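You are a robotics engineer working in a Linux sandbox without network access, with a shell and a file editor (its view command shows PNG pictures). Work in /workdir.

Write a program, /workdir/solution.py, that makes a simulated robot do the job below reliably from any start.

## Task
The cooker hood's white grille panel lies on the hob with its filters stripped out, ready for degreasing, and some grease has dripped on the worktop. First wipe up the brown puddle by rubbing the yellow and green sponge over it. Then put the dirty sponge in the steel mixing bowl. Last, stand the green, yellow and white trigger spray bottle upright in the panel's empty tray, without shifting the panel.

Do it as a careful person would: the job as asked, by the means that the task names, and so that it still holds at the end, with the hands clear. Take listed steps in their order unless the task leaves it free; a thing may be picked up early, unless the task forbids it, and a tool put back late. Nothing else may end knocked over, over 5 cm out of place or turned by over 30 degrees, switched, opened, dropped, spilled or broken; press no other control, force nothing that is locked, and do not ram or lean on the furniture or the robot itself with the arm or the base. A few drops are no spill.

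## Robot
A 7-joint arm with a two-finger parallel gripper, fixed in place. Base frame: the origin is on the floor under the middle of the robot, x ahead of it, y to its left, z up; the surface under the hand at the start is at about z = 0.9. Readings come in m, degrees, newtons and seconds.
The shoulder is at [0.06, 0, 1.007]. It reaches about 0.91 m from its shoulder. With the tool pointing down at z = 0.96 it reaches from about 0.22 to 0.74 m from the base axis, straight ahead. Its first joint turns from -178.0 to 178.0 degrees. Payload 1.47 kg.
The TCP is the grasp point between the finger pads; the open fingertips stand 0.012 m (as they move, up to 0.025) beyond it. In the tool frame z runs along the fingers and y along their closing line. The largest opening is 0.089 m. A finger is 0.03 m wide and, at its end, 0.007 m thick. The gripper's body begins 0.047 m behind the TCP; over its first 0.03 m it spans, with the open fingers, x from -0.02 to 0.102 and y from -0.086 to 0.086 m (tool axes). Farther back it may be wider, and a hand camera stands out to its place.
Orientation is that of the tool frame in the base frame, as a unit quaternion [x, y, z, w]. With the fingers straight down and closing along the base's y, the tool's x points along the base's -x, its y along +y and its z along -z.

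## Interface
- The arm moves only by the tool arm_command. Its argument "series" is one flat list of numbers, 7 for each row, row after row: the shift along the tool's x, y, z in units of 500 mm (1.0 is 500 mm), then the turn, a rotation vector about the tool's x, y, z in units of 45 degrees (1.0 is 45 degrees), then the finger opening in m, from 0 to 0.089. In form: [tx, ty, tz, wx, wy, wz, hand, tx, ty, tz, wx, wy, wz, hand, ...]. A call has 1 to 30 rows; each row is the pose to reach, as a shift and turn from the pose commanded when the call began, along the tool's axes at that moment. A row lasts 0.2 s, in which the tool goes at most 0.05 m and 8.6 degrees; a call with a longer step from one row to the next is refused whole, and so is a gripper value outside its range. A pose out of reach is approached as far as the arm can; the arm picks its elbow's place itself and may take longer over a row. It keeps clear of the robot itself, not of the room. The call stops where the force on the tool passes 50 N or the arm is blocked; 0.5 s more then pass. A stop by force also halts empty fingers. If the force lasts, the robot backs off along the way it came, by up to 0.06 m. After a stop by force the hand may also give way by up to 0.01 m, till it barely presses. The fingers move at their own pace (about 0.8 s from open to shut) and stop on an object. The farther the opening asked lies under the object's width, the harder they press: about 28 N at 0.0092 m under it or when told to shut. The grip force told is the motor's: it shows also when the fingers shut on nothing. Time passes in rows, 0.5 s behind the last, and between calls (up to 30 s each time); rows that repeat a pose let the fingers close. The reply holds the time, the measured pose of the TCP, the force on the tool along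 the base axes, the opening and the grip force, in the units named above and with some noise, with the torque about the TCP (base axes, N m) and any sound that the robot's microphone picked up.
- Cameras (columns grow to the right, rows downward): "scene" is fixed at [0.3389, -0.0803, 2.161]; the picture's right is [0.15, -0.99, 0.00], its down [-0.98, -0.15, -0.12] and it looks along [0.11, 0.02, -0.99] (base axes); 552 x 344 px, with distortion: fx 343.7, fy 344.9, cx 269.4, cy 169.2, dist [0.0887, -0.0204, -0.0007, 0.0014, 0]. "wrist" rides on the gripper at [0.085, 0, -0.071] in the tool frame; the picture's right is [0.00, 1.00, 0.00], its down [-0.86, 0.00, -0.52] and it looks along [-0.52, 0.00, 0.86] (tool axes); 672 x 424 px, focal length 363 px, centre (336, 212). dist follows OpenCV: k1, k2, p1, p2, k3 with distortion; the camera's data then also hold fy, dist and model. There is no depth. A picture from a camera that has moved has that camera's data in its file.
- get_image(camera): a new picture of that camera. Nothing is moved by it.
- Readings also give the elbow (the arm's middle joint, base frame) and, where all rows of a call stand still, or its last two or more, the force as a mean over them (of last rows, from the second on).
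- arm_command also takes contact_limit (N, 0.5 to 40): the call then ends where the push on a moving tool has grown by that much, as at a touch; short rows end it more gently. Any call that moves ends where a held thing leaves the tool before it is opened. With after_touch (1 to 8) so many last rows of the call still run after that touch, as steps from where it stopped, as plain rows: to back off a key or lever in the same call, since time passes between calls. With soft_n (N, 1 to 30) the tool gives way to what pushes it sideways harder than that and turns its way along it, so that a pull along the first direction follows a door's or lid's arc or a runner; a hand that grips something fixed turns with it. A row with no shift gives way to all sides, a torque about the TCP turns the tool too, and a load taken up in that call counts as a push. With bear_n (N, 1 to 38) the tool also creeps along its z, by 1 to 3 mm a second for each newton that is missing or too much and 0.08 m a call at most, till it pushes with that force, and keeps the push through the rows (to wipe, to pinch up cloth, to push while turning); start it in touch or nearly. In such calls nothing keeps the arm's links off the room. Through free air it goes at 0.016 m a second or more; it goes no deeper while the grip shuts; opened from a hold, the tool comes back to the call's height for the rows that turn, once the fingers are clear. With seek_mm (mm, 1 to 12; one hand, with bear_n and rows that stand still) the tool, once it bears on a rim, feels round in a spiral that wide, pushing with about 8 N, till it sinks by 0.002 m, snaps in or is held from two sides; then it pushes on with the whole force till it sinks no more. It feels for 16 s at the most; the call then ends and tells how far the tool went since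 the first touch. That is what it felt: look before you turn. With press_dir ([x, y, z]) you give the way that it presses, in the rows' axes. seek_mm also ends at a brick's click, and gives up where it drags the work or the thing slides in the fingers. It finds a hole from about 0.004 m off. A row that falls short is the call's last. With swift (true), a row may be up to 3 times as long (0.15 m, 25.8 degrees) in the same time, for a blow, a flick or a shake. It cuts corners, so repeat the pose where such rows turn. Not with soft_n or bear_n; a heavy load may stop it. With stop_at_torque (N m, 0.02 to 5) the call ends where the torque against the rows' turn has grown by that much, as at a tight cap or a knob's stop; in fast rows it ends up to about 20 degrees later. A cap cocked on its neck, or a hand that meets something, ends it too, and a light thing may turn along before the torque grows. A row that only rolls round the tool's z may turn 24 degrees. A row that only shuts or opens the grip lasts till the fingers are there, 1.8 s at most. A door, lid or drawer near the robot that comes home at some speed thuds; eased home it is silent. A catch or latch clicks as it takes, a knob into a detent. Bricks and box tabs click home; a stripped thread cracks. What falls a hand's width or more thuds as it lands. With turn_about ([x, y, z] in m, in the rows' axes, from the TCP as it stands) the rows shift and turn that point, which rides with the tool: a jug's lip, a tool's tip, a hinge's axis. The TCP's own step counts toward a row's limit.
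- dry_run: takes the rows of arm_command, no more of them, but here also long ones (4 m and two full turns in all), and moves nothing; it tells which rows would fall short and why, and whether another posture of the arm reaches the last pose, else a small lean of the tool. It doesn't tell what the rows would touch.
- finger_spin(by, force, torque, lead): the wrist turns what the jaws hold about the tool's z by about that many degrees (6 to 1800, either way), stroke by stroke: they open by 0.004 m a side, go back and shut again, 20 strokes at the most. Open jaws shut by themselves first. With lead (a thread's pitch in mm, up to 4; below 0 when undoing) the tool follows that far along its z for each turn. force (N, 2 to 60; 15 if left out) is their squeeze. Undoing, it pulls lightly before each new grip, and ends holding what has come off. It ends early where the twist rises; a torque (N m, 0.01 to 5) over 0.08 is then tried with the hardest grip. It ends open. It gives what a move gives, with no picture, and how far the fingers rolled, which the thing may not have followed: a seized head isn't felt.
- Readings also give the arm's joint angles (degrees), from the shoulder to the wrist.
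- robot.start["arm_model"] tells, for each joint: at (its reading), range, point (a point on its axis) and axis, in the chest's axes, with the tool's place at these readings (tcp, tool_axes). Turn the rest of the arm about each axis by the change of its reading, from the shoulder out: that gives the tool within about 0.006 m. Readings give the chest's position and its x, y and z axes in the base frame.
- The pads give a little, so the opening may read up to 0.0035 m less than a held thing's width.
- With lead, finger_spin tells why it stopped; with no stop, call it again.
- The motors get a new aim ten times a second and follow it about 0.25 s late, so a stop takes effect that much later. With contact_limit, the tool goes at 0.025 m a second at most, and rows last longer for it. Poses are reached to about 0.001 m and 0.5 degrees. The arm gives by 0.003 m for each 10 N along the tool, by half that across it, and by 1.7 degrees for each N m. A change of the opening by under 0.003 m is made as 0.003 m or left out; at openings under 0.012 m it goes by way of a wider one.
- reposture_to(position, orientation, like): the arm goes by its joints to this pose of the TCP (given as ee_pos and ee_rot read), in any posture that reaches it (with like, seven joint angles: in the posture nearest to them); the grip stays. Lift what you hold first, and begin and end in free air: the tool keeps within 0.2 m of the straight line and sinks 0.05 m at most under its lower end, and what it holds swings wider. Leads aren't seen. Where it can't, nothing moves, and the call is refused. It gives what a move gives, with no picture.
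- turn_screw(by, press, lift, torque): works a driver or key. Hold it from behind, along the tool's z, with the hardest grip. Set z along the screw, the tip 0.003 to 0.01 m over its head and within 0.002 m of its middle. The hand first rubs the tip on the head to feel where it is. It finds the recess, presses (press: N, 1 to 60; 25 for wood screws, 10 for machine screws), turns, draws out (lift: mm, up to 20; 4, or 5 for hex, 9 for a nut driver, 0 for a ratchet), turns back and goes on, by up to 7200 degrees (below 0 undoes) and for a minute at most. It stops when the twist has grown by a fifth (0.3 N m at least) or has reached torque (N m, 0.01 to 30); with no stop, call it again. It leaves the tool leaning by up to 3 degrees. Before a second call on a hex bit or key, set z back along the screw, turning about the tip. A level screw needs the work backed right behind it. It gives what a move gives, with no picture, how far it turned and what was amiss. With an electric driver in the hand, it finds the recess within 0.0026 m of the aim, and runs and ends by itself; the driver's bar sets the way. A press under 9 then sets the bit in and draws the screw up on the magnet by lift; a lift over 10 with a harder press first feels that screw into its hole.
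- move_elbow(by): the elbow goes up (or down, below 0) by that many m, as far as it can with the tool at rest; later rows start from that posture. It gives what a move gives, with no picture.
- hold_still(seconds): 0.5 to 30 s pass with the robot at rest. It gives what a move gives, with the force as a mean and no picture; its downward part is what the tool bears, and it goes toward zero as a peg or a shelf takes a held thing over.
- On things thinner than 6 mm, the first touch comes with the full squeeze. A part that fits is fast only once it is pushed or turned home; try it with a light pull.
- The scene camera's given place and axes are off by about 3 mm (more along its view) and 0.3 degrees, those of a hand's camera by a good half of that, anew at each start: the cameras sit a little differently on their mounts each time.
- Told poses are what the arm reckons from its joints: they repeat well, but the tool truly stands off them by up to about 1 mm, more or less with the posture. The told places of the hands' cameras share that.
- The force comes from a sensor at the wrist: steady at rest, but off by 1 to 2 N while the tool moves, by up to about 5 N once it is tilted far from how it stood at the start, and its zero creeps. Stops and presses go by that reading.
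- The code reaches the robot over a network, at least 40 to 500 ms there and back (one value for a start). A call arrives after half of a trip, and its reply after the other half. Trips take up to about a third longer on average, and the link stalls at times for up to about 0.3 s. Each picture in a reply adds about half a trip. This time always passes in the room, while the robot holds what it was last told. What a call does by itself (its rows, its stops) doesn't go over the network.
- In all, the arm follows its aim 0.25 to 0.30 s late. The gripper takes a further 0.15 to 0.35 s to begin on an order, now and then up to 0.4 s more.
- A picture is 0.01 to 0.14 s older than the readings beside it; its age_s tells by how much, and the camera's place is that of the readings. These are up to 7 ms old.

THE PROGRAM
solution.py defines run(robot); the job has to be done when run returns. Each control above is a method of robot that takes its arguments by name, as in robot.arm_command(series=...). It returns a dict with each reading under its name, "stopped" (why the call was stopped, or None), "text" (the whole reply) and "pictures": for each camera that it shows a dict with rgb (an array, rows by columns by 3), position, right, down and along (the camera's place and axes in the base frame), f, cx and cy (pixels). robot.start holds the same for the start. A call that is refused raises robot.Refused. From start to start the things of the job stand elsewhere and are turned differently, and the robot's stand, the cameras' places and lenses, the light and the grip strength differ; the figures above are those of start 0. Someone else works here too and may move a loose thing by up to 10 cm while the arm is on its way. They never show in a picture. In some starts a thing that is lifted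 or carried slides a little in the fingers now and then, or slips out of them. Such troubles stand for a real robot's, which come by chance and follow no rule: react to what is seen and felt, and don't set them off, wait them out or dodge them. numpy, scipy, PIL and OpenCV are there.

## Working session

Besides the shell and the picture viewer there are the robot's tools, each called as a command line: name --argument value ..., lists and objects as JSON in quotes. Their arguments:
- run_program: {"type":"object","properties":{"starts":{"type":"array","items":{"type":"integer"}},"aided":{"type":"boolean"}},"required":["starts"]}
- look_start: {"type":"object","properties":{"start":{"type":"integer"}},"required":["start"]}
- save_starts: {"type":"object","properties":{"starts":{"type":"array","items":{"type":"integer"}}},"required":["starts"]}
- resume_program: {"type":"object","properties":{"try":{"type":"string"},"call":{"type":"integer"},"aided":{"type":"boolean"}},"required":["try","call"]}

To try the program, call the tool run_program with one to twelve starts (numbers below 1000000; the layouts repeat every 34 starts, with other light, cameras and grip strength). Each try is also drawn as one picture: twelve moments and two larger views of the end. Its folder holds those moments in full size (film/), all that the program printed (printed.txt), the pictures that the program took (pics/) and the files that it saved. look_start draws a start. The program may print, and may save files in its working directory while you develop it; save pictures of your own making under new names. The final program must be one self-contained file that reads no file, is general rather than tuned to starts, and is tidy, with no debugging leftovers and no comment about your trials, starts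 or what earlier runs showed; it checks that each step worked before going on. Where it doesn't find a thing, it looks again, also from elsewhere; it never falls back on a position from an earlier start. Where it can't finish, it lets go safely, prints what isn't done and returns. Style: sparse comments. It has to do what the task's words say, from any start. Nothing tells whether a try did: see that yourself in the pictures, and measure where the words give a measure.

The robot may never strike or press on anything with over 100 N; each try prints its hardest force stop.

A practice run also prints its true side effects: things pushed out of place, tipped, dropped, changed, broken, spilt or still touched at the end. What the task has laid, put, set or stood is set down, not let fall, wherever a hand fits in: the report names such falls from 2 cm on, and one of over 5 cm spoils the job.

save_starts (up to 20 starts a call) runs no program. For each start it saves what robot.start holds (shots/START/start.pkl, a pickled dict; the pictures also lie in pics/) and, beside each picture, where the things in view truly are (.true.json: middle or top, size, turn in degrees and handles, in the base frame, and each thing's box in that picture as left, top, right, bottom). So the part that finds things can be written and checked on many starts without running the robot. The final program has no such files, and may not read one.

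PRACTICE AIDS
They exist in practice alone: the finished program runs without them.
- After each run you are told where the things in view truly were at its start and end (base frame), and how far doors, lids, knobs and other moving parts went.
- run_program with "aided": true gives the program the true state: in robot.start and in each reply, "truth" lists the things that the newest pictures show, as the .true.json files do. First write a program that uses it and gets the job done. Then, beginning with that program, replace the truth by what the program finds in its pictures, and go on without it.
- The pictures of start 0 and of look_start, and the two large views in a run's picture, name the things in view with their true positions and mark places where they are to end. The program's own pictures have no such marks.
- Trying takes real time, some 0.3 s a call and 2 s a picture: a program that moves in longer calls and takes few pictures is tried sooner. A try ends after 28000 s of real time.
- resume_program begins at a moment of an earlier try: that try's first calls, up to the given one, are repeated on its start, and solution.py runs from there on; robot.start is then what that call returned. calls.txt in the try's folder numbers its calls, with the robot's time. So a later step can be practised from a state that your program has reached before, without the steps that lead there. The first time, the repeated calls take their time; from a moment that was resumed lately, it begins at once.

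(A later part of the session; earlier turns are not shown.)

```bash
cd /workdir; ls runs/009_start0; cut -c1-230 $(find runs/009_start0 -name log.txt)
```

```text
calls.txt
film
film.png
log.txt
pics
printed.txt
solution.py
      find_panel -> Panel(centre=([0.754, 0.007, 0.947]), yaw=(-0.006770989333441001))
      find_bowl -> [ 0.387 -0.298  0.9  ]
      find_bowl -> [ 0.39  -0.309  0.9  ]
      find_wall -> -0.6200000000000002
      find_bottle -> Bottle(foot=([ 0.78 , -0.433,  0.9  ]), axis=([0., 0., 1.]), fit=(0.76699240053164))
      find_puddle -> 505 pts
      find_puddle -> 672 pts
1 c0.4 img scene pick_sponge
      find_bowl -> [ 0.387 -0.298  0.9  ]
2 c0.1 img scene search
      find_sponge -> Sponge(centre=([0.336, 0.297, 0.915]), yaw=(1.5300318105901263), size=([0.09 , 0.06 , 0.031]), fit=(0.897984313561711))
3 t6.9 c0.2 repos reposture n0  p[0.337,0.298,1.007] F[-0.1,0.0,-0.2] w0.0888 g0.1 q[-22,-29,58,123,25,75,118]  
4 c0.0 img wrist pick_sponge
      find_sponge -> Sponge(centre=([0.34 , 0.282, 0.915]), yaw=(1.5834360758482642), size=([0.09 , 0.06 , 0.031]), fit=(0.887597294419374))
5 t8.8 c0.2 arm_c go_to n2  p[0.339,0.281,1.007] F[0.1,0.0,-0.3] w0.0859 g0.0 q[-21,-30,55,125,25,75,113]  
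6 t10.0 c0.0 arm_c take_sponge n3  p[0.34,0.282,0.962] F[-0.1,-0.1,-0.1] w0.0859 g0.1 q[-21,-28,59,130,26,67,112]  
7 t11.9 c0.0 arm_c take_sponge n1 {'contact_limit': 4} p[0.339,0.281,0.932] F[0.1,-0.1,0.1] w0.0859 g0.1 q[-22,-27,62,134,27,61,113]  
8 t13.7 c0.0 arm_c grip n1  p[0.34,0.282,0.935] F[-0.7,-0.6,4.0] w0.0428 g8.6 q[-22,-27,62,134,27,62,113]  
9 t14.8 c0.0 arm_c take_sponge n2  p[0.34,0.28,0.959] F[0.0,-0.4,0.1] w0.042 g7.7 q[-21,-28,59,131,26,67,113]  
10 t17.3 c0.0 arm_c go_to n9  p[0.337,0.234,1.091] F[-0.1,-0.1,-0.4] w0.042 g7.3 q[-32,-43,48,117,30,94,160]  
11 c0.0 img wrist grease_left
      find_grease -> 1709 pts
12 c0.0 img scene rub
      find_bowl -> [ 0.387 -0.298  0.9  ]
13 t20.4 c0.8 arm_c go_to n7  p[0.366,0.036,0.963] F[0.0,0.0,-0.4] w0.042 g7.3 q[-25,-36,28,146,17,68,96]  
14 t22.4 c0.0 arm_c rub n4 {'contact_limit': 3} p[0.367,0.036,0.938] F[-0.1,0.1,0.7] w0.0424 g7.9 q[-25,-35,29,149,18,63,96] stopped in row 4: the force on the tool changed by as much as was asked; the commanded pose now lies on t
15 t27.5 c0.0 arm_c rub n22 {'bear_n': 5} p[0.386,0.032,0.934] F[-2.1,0.9,4.6] w0.0424 g9.1 q[-26,-30,29,147,16,60,97]  
16 t32.5 c0.0 arm_c rub n22 {'bear_n': 5} p[0.405,0.026,0.933] F[-2.6,0.3,4.9] w0.0428 g9.5 q[-27,-25,29,144,14,59,98]  
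17 t37.6 c0.0 arm_c rub n22 {'bear_n': 5} p[0.425,0.02,0.933] F[-2.4,0.9,5.0] w0.0428 g8.6 q[-27,-20,29,141,12,58,99]  
18 t42.6 c0.0 arm_c rub n22 {'bear_n': 5} p[0.444,0.015,0.933] F[-2.2,0.9,5.1] w0.0428 g8.2 q[-27,-16,28,137,9,57,101]  
19 t47.3 c0.0 arm_c rub n20 {'bear_n': 5} p[0.445,0.016,0.933] F[0.6,2.3,5.0] w0.0428 g8.6 q[-26,-16,27,138,8,57,101]  
20 t48.6 c0.0 arm_c rub n3  p[0.444,0.014,0.97] F[-0.2,-0.1,-0.4] w0.042 g7.6 q[-26,-18,26,133,8,64,100]  
21 t51.1 c0.1 arm_c go_to n9  p[0.459,-0.058,1.09] F[-0.2,0.0,-0.3] w0.042 g7.4 q[-38,-16,25,112,8,83,150]  
22 c0.0 img wrist grease_left
      find_grease -> 0 pts
23 c0.0 img scene put_sponge_in_bowl
      find_bowl -> [ 0.387 -0.298  0.9  ]
24 t53.8 c0.1 arm_c go_to n8  p[0.403,-0.292,1.088] F[-0.1,-0.2,-0.3] w0.042 g7.6 q[-48,-5,7,103,0,82,119]  
25 c0.0 img scene put_sponge_in_bowl
      find_bowl -> [ 0.386 -0.3    0.9  ]
26 t60.7 c0.1 arm_c put_sponge_in_bowl n4 {'contact_limit': 2.5} p[0.403,-0.292,0.945] F[-0.8,-0.8,1.1] w0.0424 g8.0 q[-47,-2,6,123,0,59,119] stopped in row 4: the force on the tool changed by as much as was asked; the commanded p
27 t62.1 c0.0 arm_c grip n1  p[0.404,-0.292,0.944] F[0.1,-0.1,-0.2] w0.0751 g0.0 q[-46,-2,6,123,0,59,119]  
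28 t64.2 c0.0 arm_c put_sponge_in_bowl n7  p[0.403,-0.291,1.176] F[0.0,-0.2,-0.2] w0.0751 g0.0 q[-45,-2,5,85,0,97,119]  
29 c0.0 img wrist sponge_is_in_bowl
      find_bowl -> [ 0.389 -0.311  0.9  ]
30 c0.1 img scene stand_bottle_in_tray
      find_bowl -> [ 0.385 -0.299  0.9  ]
31 c0.1 img scene search
      find_bottle -> Bottle(foot=([ 0.78 , -0.433,  0.9  ]), axis=([0., 0., 1.]), fit=(0.7690633040856671))
32 t68.9 c0.9 repos reposture n0  p[0.67,-0.366,1.171] F[-0.2,-0.2,0.1] w0.0751 g0.0 q[-57,18,24,86,-132,-2,124]  
33 t70.2 c0.0 arm_c go_to n3  p[0.67,-0.367,1.093] F[0.2,0.1,0.4] w0.0888 g0.0 q[-68,23,40,94,-154,9,141]  
34 c0.0 img wrist see_bottle
      find_wall -> -0.6280000000000002
      find_bottle -> Bottle(foot=([ 0.794, -0.443,  0.9  ]), axis=([0., 0., 1.]), fit=(0.9019445853018002))
35 t77.0 c0.1 arm_c carry_bottle n5 {'contact_limit': 3} p[0.787,-0.438,1.041] F[-0.1,-0.1,0.2] w0.0888 g0.0 q[-44,55,14,49,-123,-2,110]  
36 t78.4 c0.0 arm_c grip n1  p[0.786,-0.439,1.042] F[-1.0,-1.3,1.9] w0.0576 g28.2 q[-44,55,14,49,-123,-2,110]  
37 t84.9 c0.0 arm_c carry_bottle n29  p[0.746,0.007,1.136] F[-0.2,0.3,-4.0] w0.0576 g28.2 q[-49,18,51,97,-144,5,131]  
38 t87.8 c0.0 arm_c carry_bottle n6 {'contact_limit': 3} p[0.747,0.006,1.09] F[0.1,-0.2,-3.1] w0.0576 g27.8 q[-53,22,57,102,-153,12,136] stopped in row 6: the force on the tool changed by as much as was asked; the commanded pose n
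39 t89.2 c0.0 arm_c grip n1  p[0.746,0.006,1.09] F[0.2,0.0,0.3] w0.0888 g0.0 q[-53,22,57,102,-154,12,136]  
40 t91.3 c0.0 arm_c carry_bottle n7  p[0.646,0.006,1.108] F[0.1,0.3,0.2] w0.0888 g0.1 q[-112,18,114,122,-154,13,139]  
41 c0.0 img wrist see_bottle
      find_wall -> None
      find_bottle -> Bottle(foot=([0.754, 0.007, 0.947]), axis=([0., 0., 1.]), fit=(0.7666924196265196))
42 c0.1 img scene stand_bottle_in_tray
      find_bowl -> [ 0.386 -0.298  0.9  ]
```

View /workdir/runs/009_start0/film.png

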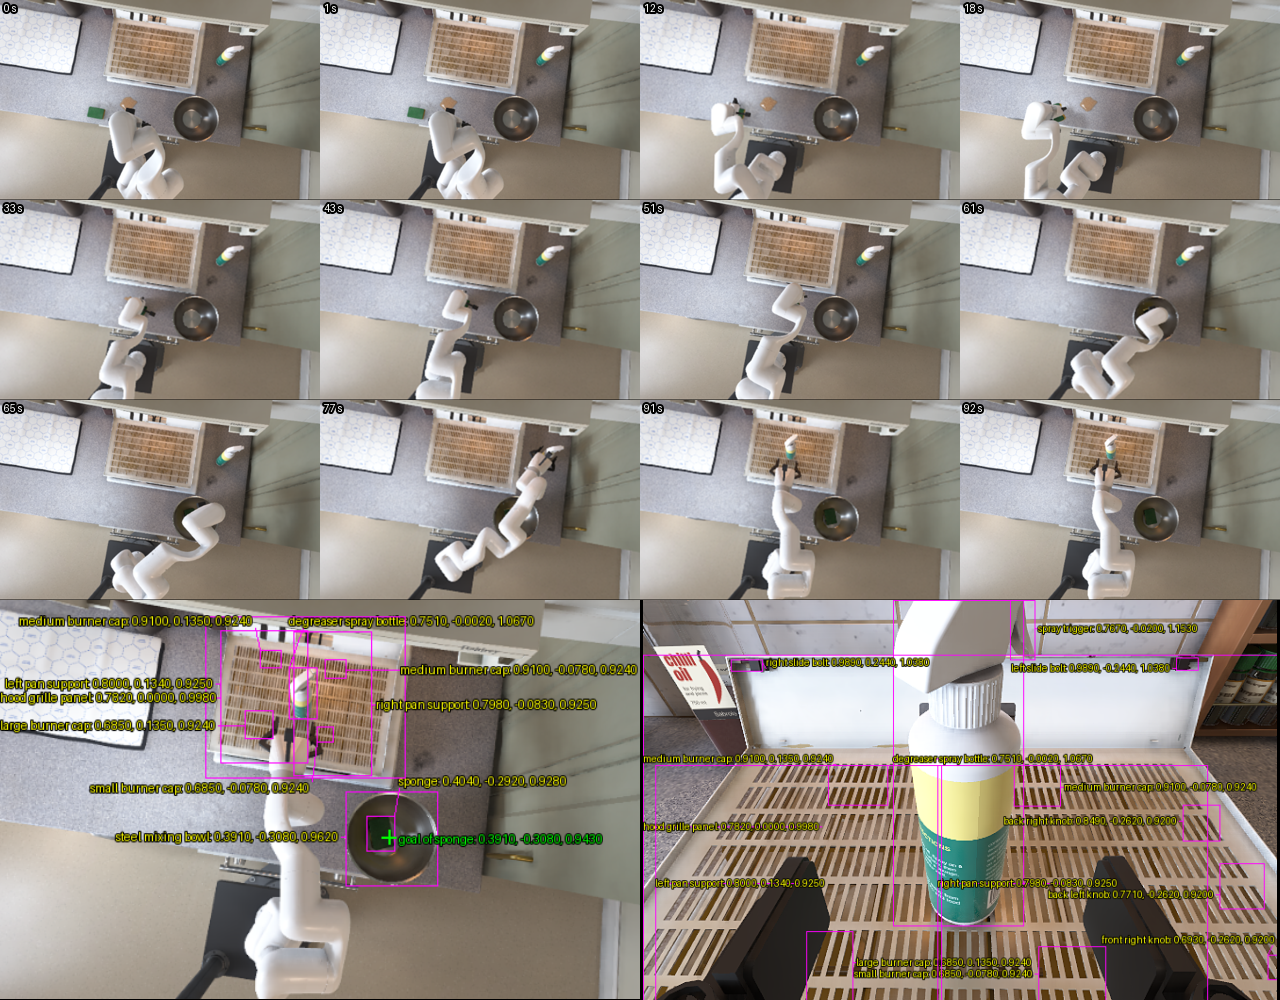

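```bash
cd /workdir && ls && cat build.sh && wc -l src/*.py && cat src/a_head.py src/b_see.py
```

```text
build.sh
core.py
lib0.py
mm.py
mont.py
pics
runs
shots
solution.py
src
start0
tsee.py
vis.py
#!/bin/bash
cd /workdir; cat src/a_head.py src/b_see.py src/c_model.py src/d_move.py src/e_job.py > core.py
cp core.py solution.py; if [ "$1" != final ]; then cat src/z_debug.py >> solution.py; fi
if [ -n "$2" ]; then cat $2 >> solution.py; fi
python3 -c "import solution"
   46 src/a_head.py
  379 src/b_see.py
  180 src/c_model.py
  115 src/d_move.py
  423 src/e_job.py
   38 src/z_debug.py
 1181 total
"""Wipe up the puddle, put the sponge in the bowl, stand the spray bottle in the tray."""
from dataclasses import dataclass, replace
from itertools import product

import cv2
import numpy as np
from scipy.optimize import minimize
from scipy.spatial.transform import Rotation

UP = np.array([0.0, 0.0, 1.0])
TOP = 0.9                                   # height of the worktop
TRAY = TOP + 0.047                          # height of the tray's floor
TRAY_RIM = TOP + 0.058
GRILLE, ROW_PITCH = (0.16, 0.246), 0.041    # half depth and half width of the slotted area
SPONGE = np.array([0.09, 0.06, 0.031])
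BOWL_R, BOWL_RIM, BOWL_FLOOR = 0.13, TOP + 0.125, TOP + 0.007
OPEN = 0.089
CAMERA = np.array([0.085, 0, -0.071])       # in the tool frame
BOTTLE_R = 0.0287
GREEN_BAND, YELLOW_BAND = (0.006, 0.099), (0.099, 0.146)    # above the bottle's foot


class Trouble(Exception):
    """A step cannot be carried out."""


def unit(v):
    return np.asarray(v, float) / np.linalg.norm(v)


def heading(angle):
    return np.array([np.cos(angle), np.sin(angle), 0.0])


def at_height(p, z):
    return np.array([p[0], p[1], z])


def flat_distance(a, b):
    return float(np.hypot(a[0] - b[0], a[1] - b[1]))


def turn(axis, angle):
    return Rotation.from_rotvec(np.asarray(axis) * angle).as_matrix()


# ---------------------------------------------------------------- seeing

def blur(image, sigma):
    return cv2.GaussianBlur(np.asarray(image, np.float32), (0, 0), sigma)


def disc(radius):
    return cv2.getStructuringElement(cv2.MORPH_ELLIPSE, (2 * radius + 1, 2 * radius + 1))


def morph(mask, operation, radius):
    return cv2.morphologyEx(mask.astype(np.uint8), operation, disc(radius)) > 0


def blobs(mask, least):
    """The connected parts of a mask, largest first."""
    count, labels, stats, _ = cv2.connectedComponentsWithStats(mask.astype(np.uint8))
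    order = sorted(range(1, count), key=lambda k: -stats[k, cv2.CC_STAT_AREA])
    return [labels == k for k in order if stats[k, cv2.CC_STAT_AREA] >= least]


def plane(centre, z, half, step):
    """A square grid of points on a level plane; rows run along x, columns along y."""
    ticks = np.arange(-half, half + step / 2, step)
    x, y = np.meshgrid(centre[0] + ticks, centre[1] + ticks, indexing="ij")
    return np.dstack([x, y, np.full_like(x, z)])


class View:
    """A picture with its camera and its colour classes."""

    def __init__(self, picture, cast=(0, 0, 0)):
        self.eye = np.array(picture["position"], float)
        self.axes = np.array([picture[k] for k in ("right", "down", "along")], float)
        fy = picture.get("fy") or picture["f"]
        self.matrix = np.array([[picture["f"], 0, picture["cx"] - 0.5],
                                [0, fy, picture["cy"] - 0.5], [0, 0, 1]])
        dist = picture.get("dist")
        self.dist = np.zeros(5) if dist is None else np.array(dist, float)
        rgb = np.asarray(picture["rgb"], np.float32)[..., :3]
        self.light = np.log(rgb.mean(2) + 8)
        self.soft = soft = np.log(blur(rgb, 0.7) + 4) - np.asarray(cast, np.float32)
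        red, blue = soft[..., 0] - soft[..., 1], soft[..., 2] - soft[..., 1]
        self.warm, self.lilac = red - blue, red + blue
        lit = soft[..., 1] > np.log(38)
        self.teal = lit & (red < -0.3) & (blue > 0.38 * red) & (blue < 0.12)
        self.scourer = lit & (red < -0.22) & (blue <= 0.38 * red) & (blue > 1.5 * red)
        pale = np.interp(rgb[..., 1], (235, 253), (-0.2, -0.09))
        self.yellow = (soft[..., 1] > np.log(110)) & (red > -0.2) & (red < 0.1) & (blue < pale)
        self.foam = lit & (red > -0.2) & (blue < -0.5) & (red < -0.36 * blue)

    def project(self, points):
        local = (np.asarray(points, float) - self.eye) @ self.axes.T
        depth = np.maximum(local[..., 2], 1e-3)
        x, y = local[..., 0] / depth, local[..., 1] / depth
        k1, k2, p1, p2, k3 = self.dist
        r = np.minimum(x * x + y * y, 2.5)
        gain = 1 + r * (k1 + r * (k2 + r * k3))
        u = x * gain + 2 * p1 * x * y + p2 * (r + 2 * x * x)
        v = y * gain + 2 * p2 * x * y + p1 * (r + 2 * y * y)
        pixels = np.stack([u, v], -1) * np.diag(self.matrix)[:2] + self.matrix[:2, 2]
        return np.where(local[..., 2:] > 1e-3, np.clip(pixels, -5e3, 5e3), -5e3)

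    def on_plane(self, pixels, z):
        pixels = np.asarray(pixels, float).reshape(-1, 1, 2)
        flat = cv2.undistortPoints(pixels, self.matrix, self.dist)[:, 0]
        rays = np.column_stack([flat, np.ones(len(flat))]) @ self.axes
        return self.eye + rays * ((z - self.eye[2]) / np.minimum(rays[:, 2:], -1e-3))

    def sample(self, image, points):
        """The values of an image at a two-dimensional array of points in the room."""
        pixels = self.project(points).astype(np.float32)
        return cv2.remap(np.asarray(image, np.float32), pixels, None, cv2.INTER_LINEAR)

    def shows(self, points):
        pixels = self.project(points)
        return ((pixels > 1) & (pixels < np.array(self.light.shape[::-1]) - 2)).all(-1)


def colour_cast(picture, panel=None):
    """The camera's tint, judged by the grey worktop in front of the hob."""
    view = View(picture)
    grid = plane(panel.world([-0.35, 0.1, 0]), TOP, 0.12, 0.003) if panel else plane((0.5, 0), TOP, 0.3, 0.004)
    colours = view.sample(view.soft, grid)[view.shows(grid)]
    if len(colours) < 1000:
        colours = view.soft.reshape(-1, 3)
    tints = (colours - colours[:, 1:2])[colours[:, 1] > np.log(90)]
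    cast = np.zeros(3)
    for reach in (0.25, 0.12, 0.08):
        near = np.linalg.norm(tints - cast, axis=1) < reach
        if near.sum() > 100:
            cast = np.median(tints[near], 0)
    return cast - (0.01, 0, 0.01)


@dataclass
class Panel:
    centre: np.ndarray
    yaw: float              # of the direction from its front to its back

    @property
    def axes(self):
        return turn(UP, self.yaw)

    def local(self, points):
        return (np.asarray(points) - at_height(self.centre, 0)) @ self.axes

    def world(self, points):
        return np.asarray(points) @ self.axes.T + at_height(self.centre, 0)


def match_grille(view, guess):
    """Slides the pattern of the front rows of slots over the picture."""
    step = 0.002
    along, across = np.meshgrid(np.arange(-0.178, 0.005, step), np.arange(-0.264, 0.265, step),
                                indexing="ij")
    slots = ((along > -GRILLE[0]) & ((along + GRILLE[0]) % ROW_PITCH < 0.8 * ROW_PITCH)
             & (np.abs(across) < GRILLE[1]))
    along, across = np.meshgrid(np.arange(-0.32, 0.12, step), np.arange(-0.4, 0.4, step), indexing="ij")
    grid = guess.world(np.dstack([along, across, np.full_like(along, TRAY)]))
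    dark = view.sample(view.warm - view.light, grid)
    dark = cv2.GaussianBlur(dark, (0, 0), sigmaX=3, sigmaY=0.8)
    dark = np.clip(dark - blur(dark, 15), -0.25, 0.25) * view.shows(grid)
    pattern = blur(slots, 1)
    score = cv2.matchTemplate(dark.astype(np.float32), pattern - blur(pattern, 15), cv2.TM_CCOEFF_NORMED)
    peak = np.unravel_index(score.argmax(), score.shape)
    return score[peak], Panel(grid[peak] + guess.axes @ (0.178, 0.264, 0), guess.yaw)


def find_panel(view):
    """The grille is a warm-coloured area with rows of slots."""
    step = 0.004
    grid = plane((0.7, 0), TRAY, 0.9, step)
    seen = morph(view.shows(grid), cv2.MORPH_ERODE, 2)
    light = view.sample(view.light, grid)
    warm = blur(view.sample(view.warm, grid), 2)
    stripes = blur(np.abs(light - blur(light, 2.5)), 2.5)
    for least in (0.24, 0.14, 0.34):
        mask = morph(seen & (warm > least) & (stripes > 0.04), cv2.MORPH_CLOSE, 2)
        for blob in blobs(morph(mask, cv2.MORPH_OPEN, 8), 0.025 / step ** 2)[:2]:
            inner = morph(blob, cv2.MORPH_ERODE, 4)
            points, values = grid[inner], (light - blur(light, 6))[inner]
            middle = points.mean(0)

            def row_contrast(yaw):
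                bins = ((points - middle) @ heading(yaw) / step + 400).astype(int)
                return (np.bincount(bins, values) ** 2).sum()

            outward = np.arctan2(middle[1], middle[0])
            yaw = max(outward + np.radians(np.arange(-45, 45, 0.25)), key=row_contrast)
            score, panel = match_grille(view, Panel(middle, yaw))
            if score < 0.66:
                continue
            row = np.array([[(x, y, TRAY) for y in np.linspace(-0.24, 0.24, 97)]
                            for x in -GRILLE[0] - np.array([0.015, 0.02, 0.025, 0.03])])
            while (blur(view.sample(view.warm, panel.world(row)), 2) > 0.22).mean() > 0.15:
                panel.centre = panel.centre - ROW_PITCH * heading(yaw)
            if view.shows(panel.world([(-0.1, -0.27, TRAY), (-0.1, 0.27, TRAY), (-0.2, 0, TRAY)])).all():
                return panel
    return None


def find_wall(view, panel):
    """How far to the panel's side the worktop ends at the greenish door."""
    side = np.arange(-0.4, -0.9, -0.002)
    along, across = np.meshgrid(np.arange(-0.4, 0.26, 0.004), side, indexing="ij")
    grid = panel.world(np.dstack([along, across, np.full_like(along, TOP)]))
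    lilac, light = view.sample(view.lilac, grid), view.sample(view.light, grid)
    seen = view.shows(grid)
    best, wall = 0.06, None
    for k in range(20, len(side) - 20):
        rows = seen[:, k - 20] & seen[:, k + 19]
        if rows.sum() < 30:
            continue
        change = np.median(lilac[rows, k - 20:k].mean(1) - lilac[rows, k:k + 20].mean(1))
        if change > best:
            gap = np.median(light[rows, k - 8:k + 9], 0).argmin() + k - 8
            best, wall = change, side[gap]
    return wall


def find_bowl(view, panel):
    """The rim is a circle of known size round a dark inside."""
    step = 0.004
    grid = plane((0.5, 0), BOWL_RIM - 0.002, 0.8, step)
    seen = morph(view.shows(grid), cv2.MORPH_ERODE, 2)
    light = blur(view.sample(view.light, grid), 0.7)
    slope = cv2.Sobel(light, -1, 0, 1) + 1j * cv2.Sobel(light, -1, 1, 0)
    edge = seen * slope ** 2 / (np.abs(slope) ** 2 + 0.3)
    ticks = np.arange(-36, 37) * step
    offset = ticks[:, None] + 1j * ticks[None, :] + 1e-9
    ring = np.exp(-0.5 * ((np.abs(offset) - BOWL_R + 0.006) / 0.004) ** 2)
    kernel = ring / ring.sum() * (offset / np.abs(offset)) ** 2
    score = sum(cv2.filter2D(part(edge), -1, part(kernel), borderType=cv2.BORDER_CONSTANT)
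                for part in (np.real, np.imag))
    local = panel.local(grid)
    score[(local[..., 0] > -0.25) & (np.abs(local[..., 1]) < 0.3) | (local[..., 0] < -0.5)] = 0
    peak = np.unravel_index(score.argmax(), score.shape)
    if score[peak] < 0.3:
        return None
    near = np.linalg.norm(grid - grid[peak], axis=2) < 0.01
    centre = np.average(grid[near], 0, np.maximum(score[near] - 0.8 * score[peak], 0))
    return at_height(centre, TOP)


def find_puddle(view, panel, bowl, least=4e-4):
    """Points of the largest brown patch that lies on the bare worktop."""
    step = 0.003
    grid = plane(panel.world([-0.3, 0, 0]), TOP, 0.6, step)
    warm = blur(view.sample(view.warm, grid), 1)
    brown = (warm > 0.3) & (view.sample(view.lilac, grid) > -0.3) & view.shows(grid)
    for blob in blobs(morph(brown, cv2.MORPH_OPEN, 1), least / step ** 2):
        points = grid[blob]
        middle = points.mean(0)
        x, y, _ = panel.local(middle)
        in_bowl = bowl is not None and flat_distance(
            view.on_plane(view.project(middle), BOWL_RIM)[0], bowl) < BOWL_R
        if blob.sum() * step ** 2 > 0.03 or in_bowl or (x > -0.21 and abs(y) < 0.32) or not -0.48 < x < 0.1:
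            continue
        rim = morph(blob, cv2.MORPH_DILATE, 7) & ~morph(blob, cv2.MORPH_DILATE, 3)
        if np.median(warm[blob]) - np.median(warm[rim]) > 0.3 and np.median(warm[rim]) < 0.18:
            return points
    return None


def find_grease(view, puddle, room):
    """The brown points at and round the puddle's place, or None where too little of it shows."""
    step = 0.002
    grid = plane(puddle.mean(0), TOP, 0.12, step)
    place = np.zeros(grid.shape[:2], bool)
    place[tuple(np.clip(np.round((puddle - grid[0, 0])[:, :2] / step), 0, len(grid) - 1).astype(int).T)] = True
    place = morph(place, cv2.MORPH_CLOSE, 3)
    sponge = morph(morph(view.scourer | view.foam, cv2.MORPH_OPEN, 3), cv2.MORPH_DILATE, 8)
    at_rim = view.on_plane(view.project(grid), BOWL_RIM).reshape(grid.shape)
    seen = (morph(view.shows(grid), cv2.MORPH_ERODE, 2) & (view.sample(sponge, grid) == 0)
            & (np.linalg.norm(at_rim[..., :2] - room.bowl[:2], axis=2) > BOWL_R + 0.005)
            & (room.panel.local(grid)[..., 0] < -0.22))
    if seen[place].mean() < 0.8:
        return None
    warm = blur(view.sample(view.warm, grid), 1)
    near = morph(place, cv2.MORPH_DILATE, 20) & seen
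    brown = near & (warm > np.median(warm[near & ~place]) + 0.14)
    return grid[np.any(blobs(brown, 6) + [np.zeros_like(brown)], 0)]


class Silhouettes:
    """Compares the outlines of convex bodies with colour masks in a window of a view."""

    def __init__(self, view, masks, blob, margin):
        rows, cols = np.nonzero(blob)
        size = max(np.ptp(rows), np.ptp(cols)) + 1
        self.corner = np.maximum(np.array([cols.min(), rows.min()]) - int(margin * size), 0)
        window = np.s_[self.corner[1]:rows.max() + int(margin * size) + 1,
                       self.corner[0]:cols.max() + int(margin * size) + 1]
        self.view, self.scale = view, float(np.clip(round(120 / size), 1, 4))
        self.masks = [cv2.resize(m[window].astype(np.float32), None, fx=self.scale, fy=self.scale)
                      for m in masks]

    def draw(self, *bodies):
        """Paints the bodies in their order, each with its number."""
        canvas = np.zeros(self.masks[0].shape, np.uint8)
        for number, points in bodies:
            pixels = (self.view.project(points) - self.corner + 0.5) * self.scale - 0.5
            hull = cv2.convexHull(np.round(pixels * 8).astype(np.int32))
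            cv2.fillConvexPoly(canvas, hull, number, shift=3)
        return canvas

    def overlap(self, canvas, number):
        mask, drawn = self.masks[number - 1], canvas == number
        both = mask[drawn].sum()
        return both / (mask.sum() + drawn.sum() - both + 1e-6)


def best_fit(score, start, steps):
    start, steps = np.asarray(start, float), np.asarray(steps, float)
    simplex = np.vstack([np.zeros(len(start)), np.eye(len(start))])
    found = minimize(lambda x: -score(start + x * steps), simplex[0], method="Nelder-Mead",
                     options=dict(initial_simplex=simplex, xatol=0.03, fatol=1e-3, maxfev=150))
    return start + found.x * steps, -found.fun


def pixel_of(blob):
    return np.mean(np.nonzero(blob), 1)[::-1]


@dataclass
class Sponge:
    centre: np.ndarray
    yaw: float              # of its longer level side
    size: np.ndarray        # length, width and height as it lies
    fit: float


CORNERS = np.array([[x, y, z] for x in (-0.5, 0.5) for y in (-0.5, 0.5) for z in (-0.5, 0.5)])


def find_sponge(view, floor_at):
    """Fits a box, on any of its faces, to the green and yellow patches."""
    best = None
    for blob in blobs(morph(view.scourer | view.foam, cv2.MORPH_CLOSE, 2), 40)[:8]:
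        middle = view.on_plane(pixel_of(blob), TOP + 0.02)[0]
        floor = floor_at(middle)
        middle = view.on_plane(pixel_of(blob), floor + 0.02)[0]
        spread = view.on_plane(np.argwhere(blob)[:, ::-1], floor + 0.02)[:, :2]
        _, sides, angle = cv2.minAreaRect(spread.astype(np.float32))
        if np.linalg.norm(middle[:2]) > 1.0 or not 0.045 < max(sides) < 0.16:
            continue
        if (view.scourer & blob).sum() < 0.03 * blob.sum():
            continue
        shapes = Silhouettes(view, [blob], blob, 0.5)
        for order, handicap in (((0, 1, 2), 0), ((0, 2, 1), 0.06), ((1, 2, 0), 0.08)):
            size = SPONGE[list(order)]

            def overlap(x):
                box = (CORNERS * size * 0.97) @ turn(UP, x[2]).T + [x[0], x[1], floor + size[2] / 2]
                return shapes.overlap(shapes.draw((1, box)), 1)

            starts = [(*middle[:2], np.radians(angle + k)) for k in range(0, 180, 30)]
            x, fit = best_fit(overlap, max(starts, key=overlap), (0.005, 0.005, 0.15))
            if fit - handicap > (best.fit if best else 0.6):
                best = Sponge(np.array([x[0], x[1], floor + size[2] / 2]), x[2], size, fit - handicap)
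    return best


@dataclass
class Bottle:
    foot: np.ndarray
    axis: np.ndarray
    fit: float

    @property
    def upright(self):
        return self.axis[2] > 0.95


RING = np.array([heading(a) for a in np.linspace(0, 2 * np.pi, 20, endpoint=False)])


def band_overlap(shapes, foot, axis):
    """How well a bottle with this foot and axis explains the green and yellow masks."""
    across = unit(np.cross(axis, (1, 0, 0) if abs(axis[2]) > 0.9 else UP))
    ring = BOTTLE_R * RING[:, :2] @ [across, np.cross(axis, across)]
    bands = [(number, np.vstack([foot + ring + axis * h for h in heights]))
             for number, heights in ((1, GREEN_BAND), (2, YELLOW_BAND), (3, (YELLOW_BAND[1], 0.16)))]
    eye_height = (shapes.view.eye - foot) @ axis
    bands.sort(key=lambda band: -abs((band[1].mean(0) - foot) @ axis - eye_height))
    canvas = shapes.draw(*bands)
    return (shapes.overlap(canvas, 1) + shapes.overlap(canvas, 2)) / 2


def find_bottle(view, floor_at):
    """Fits the label's green and yellow bands, standing and lying."""
    best = None
    for blob in blobs(morph(view.teal, cv2.MORPH_CLOSE, 2), 25)[:3]:
        reach = max(3, int(0.15 * np.sqrt(blob.sum())))
        blob = morph(blob | (view.teal & morph(blob, cv2.MORPH_DILATE, reach)), cv2.MORPH_CLOSE, reach)
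        beside = morph(blob, cv2.MORPH_DILATE, reach)
        yellows = [y for y in blobs(morph(view.yellow, cv2.MORPH_OPEN, 1), 8) if (y & beside).any()]
        if not yellows:
            continue
        yellow = max(yellows, key=lambda y: (y & beside).sum())
        shapes = Silhouettes(view, [blob, yellow], blob | yellow, 0.4)
        floor = floor_at(view.on_plane(pixel_of(blob), TOP + 0.05)[0])
        for z in {floor, TOP}:
            start = view.on_plane(pixel_of(blob), z + 0.045)[0]
            x, fit = best_fit(lambda x: band_overlap(shapes, at_height(x, z), UP), start[:2], (0.01, 0.01))
            if abs(floor_at(at_height(x, z)) - z) < 0.01 and fit > (best.fit if best else 0.45):
                best = Bottle(at_height(x, z), UP, fit)
        z = floor + BOTTLE_R
        green, pale = view.on_plane([pixel_of(blob), pixel_of(yellow)], z)
        way = unit(pale - green)
        start = [*(green - way * np.mean(GREEN_BAND))[:2], np.arctan2(way[1], way[0])]
        x, fit = best_fit(lambda x: band_overlap(shapes, at_height(x, z), heading(x[2])),
                          start, (0.006, 0.006, 0.08))
        if fit - 0.05 > (best.fit if best else 0.45):
            best = Bottle(at_height(x, z), heading(x[2]), fit - 0.05)
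    return best
```

```bash
cd /workdir && cat src/c_model.py src/d_move.py
```

```text
# ---------------------------------------------------------------- models of the room and the arm

def box_distance(points, low, high):
    outside = np.maximum(np.asarray(low) - points, points - np.asarray(high))
    return np.linalg.norm(np.maximum(outside, 0), axis=-1) + np.minimum(outside.max(-1), 0)


def post_distance(points, centre, radius, low, high):
    radial = np.linalg.norm(points[..., :2] - centre[:2], axis=-1)
    return box_distance(np.stack([radial, points[..., 2]], -1), (-1, low), (radius, high))


@dataclass
class Room:
    """What the arm has to keep clear of. The fittings are given in the panel's frame."""
    panel: Panel
    wall: float = None
    bowl: np.ndarray = None
    bottle: Bottle = None

    FITTINGS = (((-0.212, -0.317, 0), (0.3, 0.262, TOP + 0.011)),        # hob
                ((-0.175, -0.285, 0), (0.3, 0.25, TRAY - 0.005)),        # knobs and pan supports
                ((0.187, -0.28, 0), (0.4, 0.28, TOP + 0.16)),            # the panel's flap
                ((0.2, -2, 0), (2, 2, 3)),                               # back wall with its racks
                ((-0.15, -0.32, 1.58), (1, 0.32, 3)),                    # hood
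                ((-0.05, -2, 1.42), (1, -0.3, 3)),                       # wall cupboards
                ((-0.05, 0.3, 1.42), (1, 2, 3)))

    def floor_at(self, point):
        x, y, _ = self.panel.local(point)
        return TRAY if abs(x) < 0.188 and abs(y) < 0.27 else TOP

    def distances(self, points):
        local = self.panel.local(points)
        found = {"worktop": box_distance(local, (-0.52, -2, 0), (2, 2, TOP)),
                 "fittings": np.min([box_distance(local, *box) for box in self.FITTINGS], 0),
                 "tray": box_distance(local, (-0.19, -0.272, TRAY - 0.008), (0.19, 0.272, TRAY_RIM))}
        if self.wall is not None:
            door = box_distance(local, (-0.45, -2, 0), (2, self.wall, 3))
            handle = box_distance(local, (-0.43, -2, 1.05), (-0.29, self.wall + 0.052, 1.1))
            found["door"] = np.minimum(door, handle)
        if self.bowl is not None:
            offset = points - at_height(self.bowl, BOWL_RIM)
            radial = np.linalg.norm(offset[..., :2], axis=-1)
            found["bowl"] = np.where(offset[..., 2] < 0, np.linalg.norm(offset, axis=-1) - BOWL_R - 0.003,
                                     np.hypot(np.maximum(radial - BOWL_R, 0), offset[..., 2]))
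        if self.bottle is not None:
            offset = points - self.bottle.foot
            along = offset @ self.bottle.axis
            radial = np.linalg.norm(offset - along[..., None] * self.bottle.axis, axis=-1)
            flat = np.stack([radial, along], -1)
            found["bottle"] = box_distance(flat, (-1, 0), (BOTTLE_R, 0.168))
            found["head"] = np.minimum(box_distance(flat, (-1, 0.188), (0.036, 0.239)),
                                       box_distance(flat, (-1, 0.22), (0.047, 0.239)))
        return found

    def gap(self, balls, ignore=()):
        """The least distance of each set of balls (x, y, z, radius) from the things in the room."""
        found = self.distances(balls[..., :3])
        return np.min([d - balls[..., 3] for name, d in found.items() if name not in ignore], (0, -1))


def finger_tip(opening):
    """How far the fingertips stand beyond the TCP."""
    return np.sqrt(0.055 ** 2 - (opening / 2 - 0.009) ** 2) - 0.03


def hand_balls(opening):
    """Fingers, linkage, body and camera as balls in the tool frame."""
    tip = finger_tip(opening)
    finger = [(0.011, 0.004, 0.004, 0.004), (0.011, 0.004, 0.018, 0.004), (0.009, 0.006, 0.034, 0.006),
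              (0.007, 0.011, 0.046, 0.008), (0.005, 0.026, 0.061, 0.009), (0.004, 0.029, 0.078, 0.011)]
    balls = [(a * x, b * (opening / 2 + y), tip - back, r)
             for x, y, back, r in finger for a in (-1, 1) for b in (-1, 1)]
    balls += [(x, y, -0.054, 0.007) for x in (-0.013, 0.013) for y in (-0.04, -0.02, 0, 0.02, 0.04)]
    balls += [(0, y, -0.075, 0.027) for y in (-0.024, 0, 0.024)]
    balls += [(0, y, -0.1, 0.033) for y in (-0.018, 0, 0.018)]
    balls += [(0, -0.012, -0.13, 0.037), (0, 0.012, -0.13, 0.037), (0, 0, -0.165, 0.04), (0, 0, -0.2, 0.043)]
    balls += [(0.091, y, -0.081, 0.014) for y in (-0.004, 0.004)]
    balls += [(0.07, 0, -0.097, 0.009), (0.05, 0, -0.11, 0.009)]
    return np.array(balls)


def placed(balls, poses):
    """Balls of the tool frame in the base frame, one set for each pose."""
    return np.array([np.column_stack([balls[:, :3] @ rotation.T + position, balls[:, 3]])
                     for position, rotation in poses])


def between(start, end, step=0.03, angle=0.2):
    """Poses along a straight move, without its start."""
    spin = Rotation.from_matrix(end[1] @ start[1].T).as_rotvec()
    count = int(max(1, np.ceil(np.linalg.norm(end[0] - start[0]) / step), np.ceil(np.linalg.norm(spin) / angle)))
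    return [(start[0] + (end[0] - start[0]) * k, turn(spin, k) @ start[1])
            for k in np.arange(1, count + 1) / count]


def along(route, step=0.03, angle=0.2):
    return [route[0]] + [pose for a, b in zip(route, route[1:]) for pose in between(a, b, step, angle)]


def tool_axes(azimuth, dip, roll=0.0):
    """The fingers point along the azimuth and dip below level; unrolled, the camera is on top."""
    level = np.array([[0.0, 0, 1], [0, -1, 0], [1, 0, 0]])
    return turn(UP, azimuth) @ turn((0, 1, 0), dip) @ level @ turn(UP, roll)


def pointing_down(azimuth):
    """The fingers point down and the camera stands out toward the azimuth."""
    return tool_axes(azimuth, np.pi / 2)


class Kinematics:
    """The arm's geometry, worked for many postures at once. Angles are in radians."""

    def __init__(self, start):
        model = start["arm_model"]
        chest, origin = np.array(start["chest axes"]), np.array(start["chest position"])
        self.at, self.limits = np.radians(model["at"]), np.radians(model["range"]).T
        self.points = np.array(model["point"]) @ chest + origin
        self.axes = np.array([unit(a) for a in model["axis"]]) @ chest
        self.tcp = np.array(start["ee_pos"])
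        self.tool = Rotation.from_quat(start["ee_rot"]).as_matrix()
        self.cross = np.cross(np.eye(3), self.axes[:, None])
        self.shoulder = self.points[1]

    def forward(self, q):
        """Points and axes of the joints, and position and rotation of the tool."""
        rotation, shift = np.tile(np.eye(3), (len(q), 1, 1)), np.zeros((len(q), 3))
        points, axes = [], []
        for k, angle in enumerate((q - self.at).T[:, :, None, None]):
            points.append(rotation @ self.points[k] + shift)
            axes.append(rotation @ self.axes[k])
            cross = self.cross[k]
            rotation = rotation @ (np.eye(3) + np.sin(angle) * cross + (1 - np.cos(angle)) * (cross @ cross))
            shift = points[k] - rotation @ self.points[k]
        return np.stack(points, 1), np.stack(axes, 1), rotation @ self.tcp + shift, rotation @ self.tool

    def solve(self, pose, q, rounds):
        """Moves each posture as little as it can to the pose; also tells which ones get there."""
        for _ in range(rounds + 1):
            points, axes, position, rotation = self.forward(q)
            spin = Rotation.from_matrix(pose[1] @ rotation.transpose(0, 2, 1)).as_rotvec()
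            error = np.hstack([pose[0] - position, 0.3 * spin])
            reached = np.linalg.norm(error, axis=1) < 5e-4
            if reached.all():
                break
            slopes = np.concatenate([np.cross(axes, position[:, None] - points), 0.3 * axes], 2)
            normal = slopes.transpose(0, 2, 1) @ slopes + 1e-4 * np.eye(6)
            change = (slopes @ np.linalg.solve(normal, error[..., None]))[..., 0]
            change /= np.maximum(1, np.abs(change).max(1, keepdims=True) / 0.4)
            q = np.clip(q + change, *self.limits)
        return q, reached

    def postures(self, pose, current):
        """A spread of postures that reach the pose."""
        bearing = np.arctan2(pose[0][1], pose[0][0] - self.shoulder[0])
        seeds = [current] + [(bearing - swing, 0.0, swing, 1.8, twist, bend, roll)
                             for swing in (-0.6, 0.6) for twist in (-2.2, -1.1, 0, 1.1, 2.2)
                             for bend in (-0.7, 0.9) for roll in (-2, 0, 2)]
        q, reached = self.solve(pose, np.array(seeds), 25)
        return q[reached]

    def link_balls(self, q):
        points, axes, position, rotation = self.forward(q)
        elbow, wrist, back = points[:, 3], points[:, 5], -rotation[:, :, 2]
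        balls = [(position + 0.24 * back, 0.047), (position + 0.285 * back, 0.047), (wrist, 0.052),
                 (wrist + 0.05 * axes[:, 5], 0.05), (wrist - 0.055 * axes[:, 5], 0.05), (elbow, 0.09)]
        balls += [(wrist - back * axes[:, 4] - aside * axes[:, 5], r) for back, aside, r in
                  ((0.06, 0.07, 0.042), (0.12, 0.05, 0.042), (0.17, 0.01, 0.055), (0.23, 0, 0.058), (0.29, 0, 0.06))]
        return np.stack([np.column_stack([centre, np.full(len(q), r)]) for centre, r in balls], 1)

    def ease(self, q):
        """From 0 to 1: how far a posture is from the joints' limits, a straight, folded or low elbow."""
        margin = np.minimum(q - self.limits[0], self.limits[1] - q).min(1)
        rise = self.forward(q)[0][:, 3, 2] - self.shoulder[2]
        return np.clip(np.min([margin / 0.45, (q[:, 3] - 0.35) / 0.5, (2.85 - q[:, 3]) / 0.3,
                               (rise - 0.03) / 0.15, (2.2 - np.abs(q[:, 0])) / 0.6], 0), 0, 1)


# ---------------------------------------------------------------- moving

def shifted(pose, shift):
    return pose[0] + shift, pose[1]


def raised(pose, z):
    return at_height(pose[0], z), pose[1]


class Arm:
    def __init__(self, robot):
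        self.robot, self.state = robot, robot.start
        self.kinematics = Kinematics(robot.start)
        self.opening = OPEN
        self.load = np.zeros((0, 4))        # the held thing, as balls in the tool frame

    @property
    def pose(self):
        return np.array(self.state["ee_pos"]), Rotation.from_quat(self.state["ee_rot"]).as_matrix()

    @property
    def joints(self):
        return np.radians(self.state["joint angles"])

    def follow(self, *route, step=0.04, **options):
        """Moves along straight legs; tells whether the tool got through them unstopped."""
        poses = along([self.pose, *route], step, min(0.14, step * 4))[1:]
        for first in range(0, len(poses), 29):
            position, rotation = self.pose
            rows = [[*(rotation.T @ (p - position) / 0.5),
                     *(Rotation.from_matrix(rotation.T @ r).as_rotvec() / (np.pi / 4)), self.opening]
                    for p, r in poses[first:first + 29]]
            if first + 29 >= len(poses) and not options:
                rows.append(rows[-1])
            self.state = self.robot.arm_command(series=[float(v) for row in rows for v in row], **options)
            if self.state["stopped"]:
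                return False
        return True

    def reposture(self, pose, like):
        self.state = self.robot.reposture_to(
            position=pose[0].tolist(), orientation=Rotation.from_matrix(pose[1]).as_quat().tolist(),
            like=np.degrees(like).tolist())
        return not self.state["stopped"]

    def grip(self, opening):
        self.opening = opening
        self.state = self.robot.arm_command(series=[0.0] * 6 + [float(opening)])

    def rest(self):
        self.state = self.robot.hold_still(seconds=0.5)

    def hand_gap(self, route, room, opening=None, ignore=()):
        balls = np.vstack([hand_balls(self.opening if opening is None else opening), self.load])
        return room.gap(placed(balls, along(route)), ignore)

    def trace(self, route, q, room):
        """Follows a route from each posture. Gives the end postures and a merit, 0 where it fails."""
        merit = np.ones(len(q))
        for pose in along(route, 0.05, 0.25):
            if not merit.any():
                break
            q, reached = self.kinematics.solve(pose, q, 6)
            space = (room.gap(self.kinematics.link_balls(q)) - 0.005) / 0.035
            merit = np.maximum(np.min([merit, space, self.kinematics.ease(q), reached], 0), 0)
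        return q, merit

    def merit(self, route, room):
        """How well the best posture follows the route."""
        q = self.kinematics.postures(route[0], self.joints)
        return self.trace(route, q, room)[1].max(initial=0)

    def sweep_is_clear(self, start, end, room, margin):
        count = int(np.abs(end - start).max() / 0.08) + 2
        q = start + (end - start) * np.linspace(0, 1, count)[:, None]
        _, _, position, rotation = self.kinematics.forward(q)
        hand = placed(np.vstack([hand_balls(self.opening), self.load]), zip(position, rotation))
        gaps = np.minimum(room.gap(hand), room.gap(self.kinematics.link_balls(q)))
        return gaps.min() >= min(margin, gaps[0], gaps[-1]) - 0.002

    def go_to(self, route, room):
        """Brings the tool to the start of a route, in a posture that can follow the rest of it."""
        here, goal = self.pose, route[0]
        wanted = self.merit(route, room)
        if wanted <= 0:
            raise Trouble("a pose is out of reach")
        heights = [max(here[0][2], goal[0][2]) + lift for lift in (0, 0.05, 0.1, 0.16)]
        ends = self.hand_gap([here], room)[0], self.hand_gap([goal], room)[0]
        for way in [[here]] + [[here, raised(here, z), raised(goal, z)] for z in heights]:
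            if self.hand_gap(way + [goal], room).min() < min(0.025, *ends) - 0.002:
                continue
            q, passable = self.trace(way + [goal], self.joints[None], room)
            if passable[0] > 0 and self.trace(route, q, room)[1][0] >= 0.6 * wanted:
                return self.follow(*way[1:], goal)
        for lift, drop in sorted(product((0, 0.06, 0.14, 0.22), (0, 0.08, 0.16)), key=sum):
            start, end = shifted(here, lift * UP), shifted(goal, drop * UP)
            if any(self.hand_gap(leg, room).min() < min(0.01, *ends) - 0.002 for leg in ([here, start], [end, goal])):
                continue
            first, passable = self.trace([here, start], self.joints[None], room)
            if lift and passable[0] <= 0:
                continue
            q = self.kinematics.postures(end, first[0])
            merit = self.trace([end] + route, q, room)[1]
            for k in np.argsort(0.1 * np.abs(q - first).max(1) - merit)[:8]:
                if merit[k] >= 0.5 * wanted and self.sweep_is_clear(first[0], q[k], room, 0.05):
                    if lift and not self.follow(start):
                        return False
                    try:
                        return self.reposture(end, q[k]) and (not drop or self.follow(goal))
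                    except self.robot.Refused:
                        continue
        raise Trouble("there is no free way to a pose")
```

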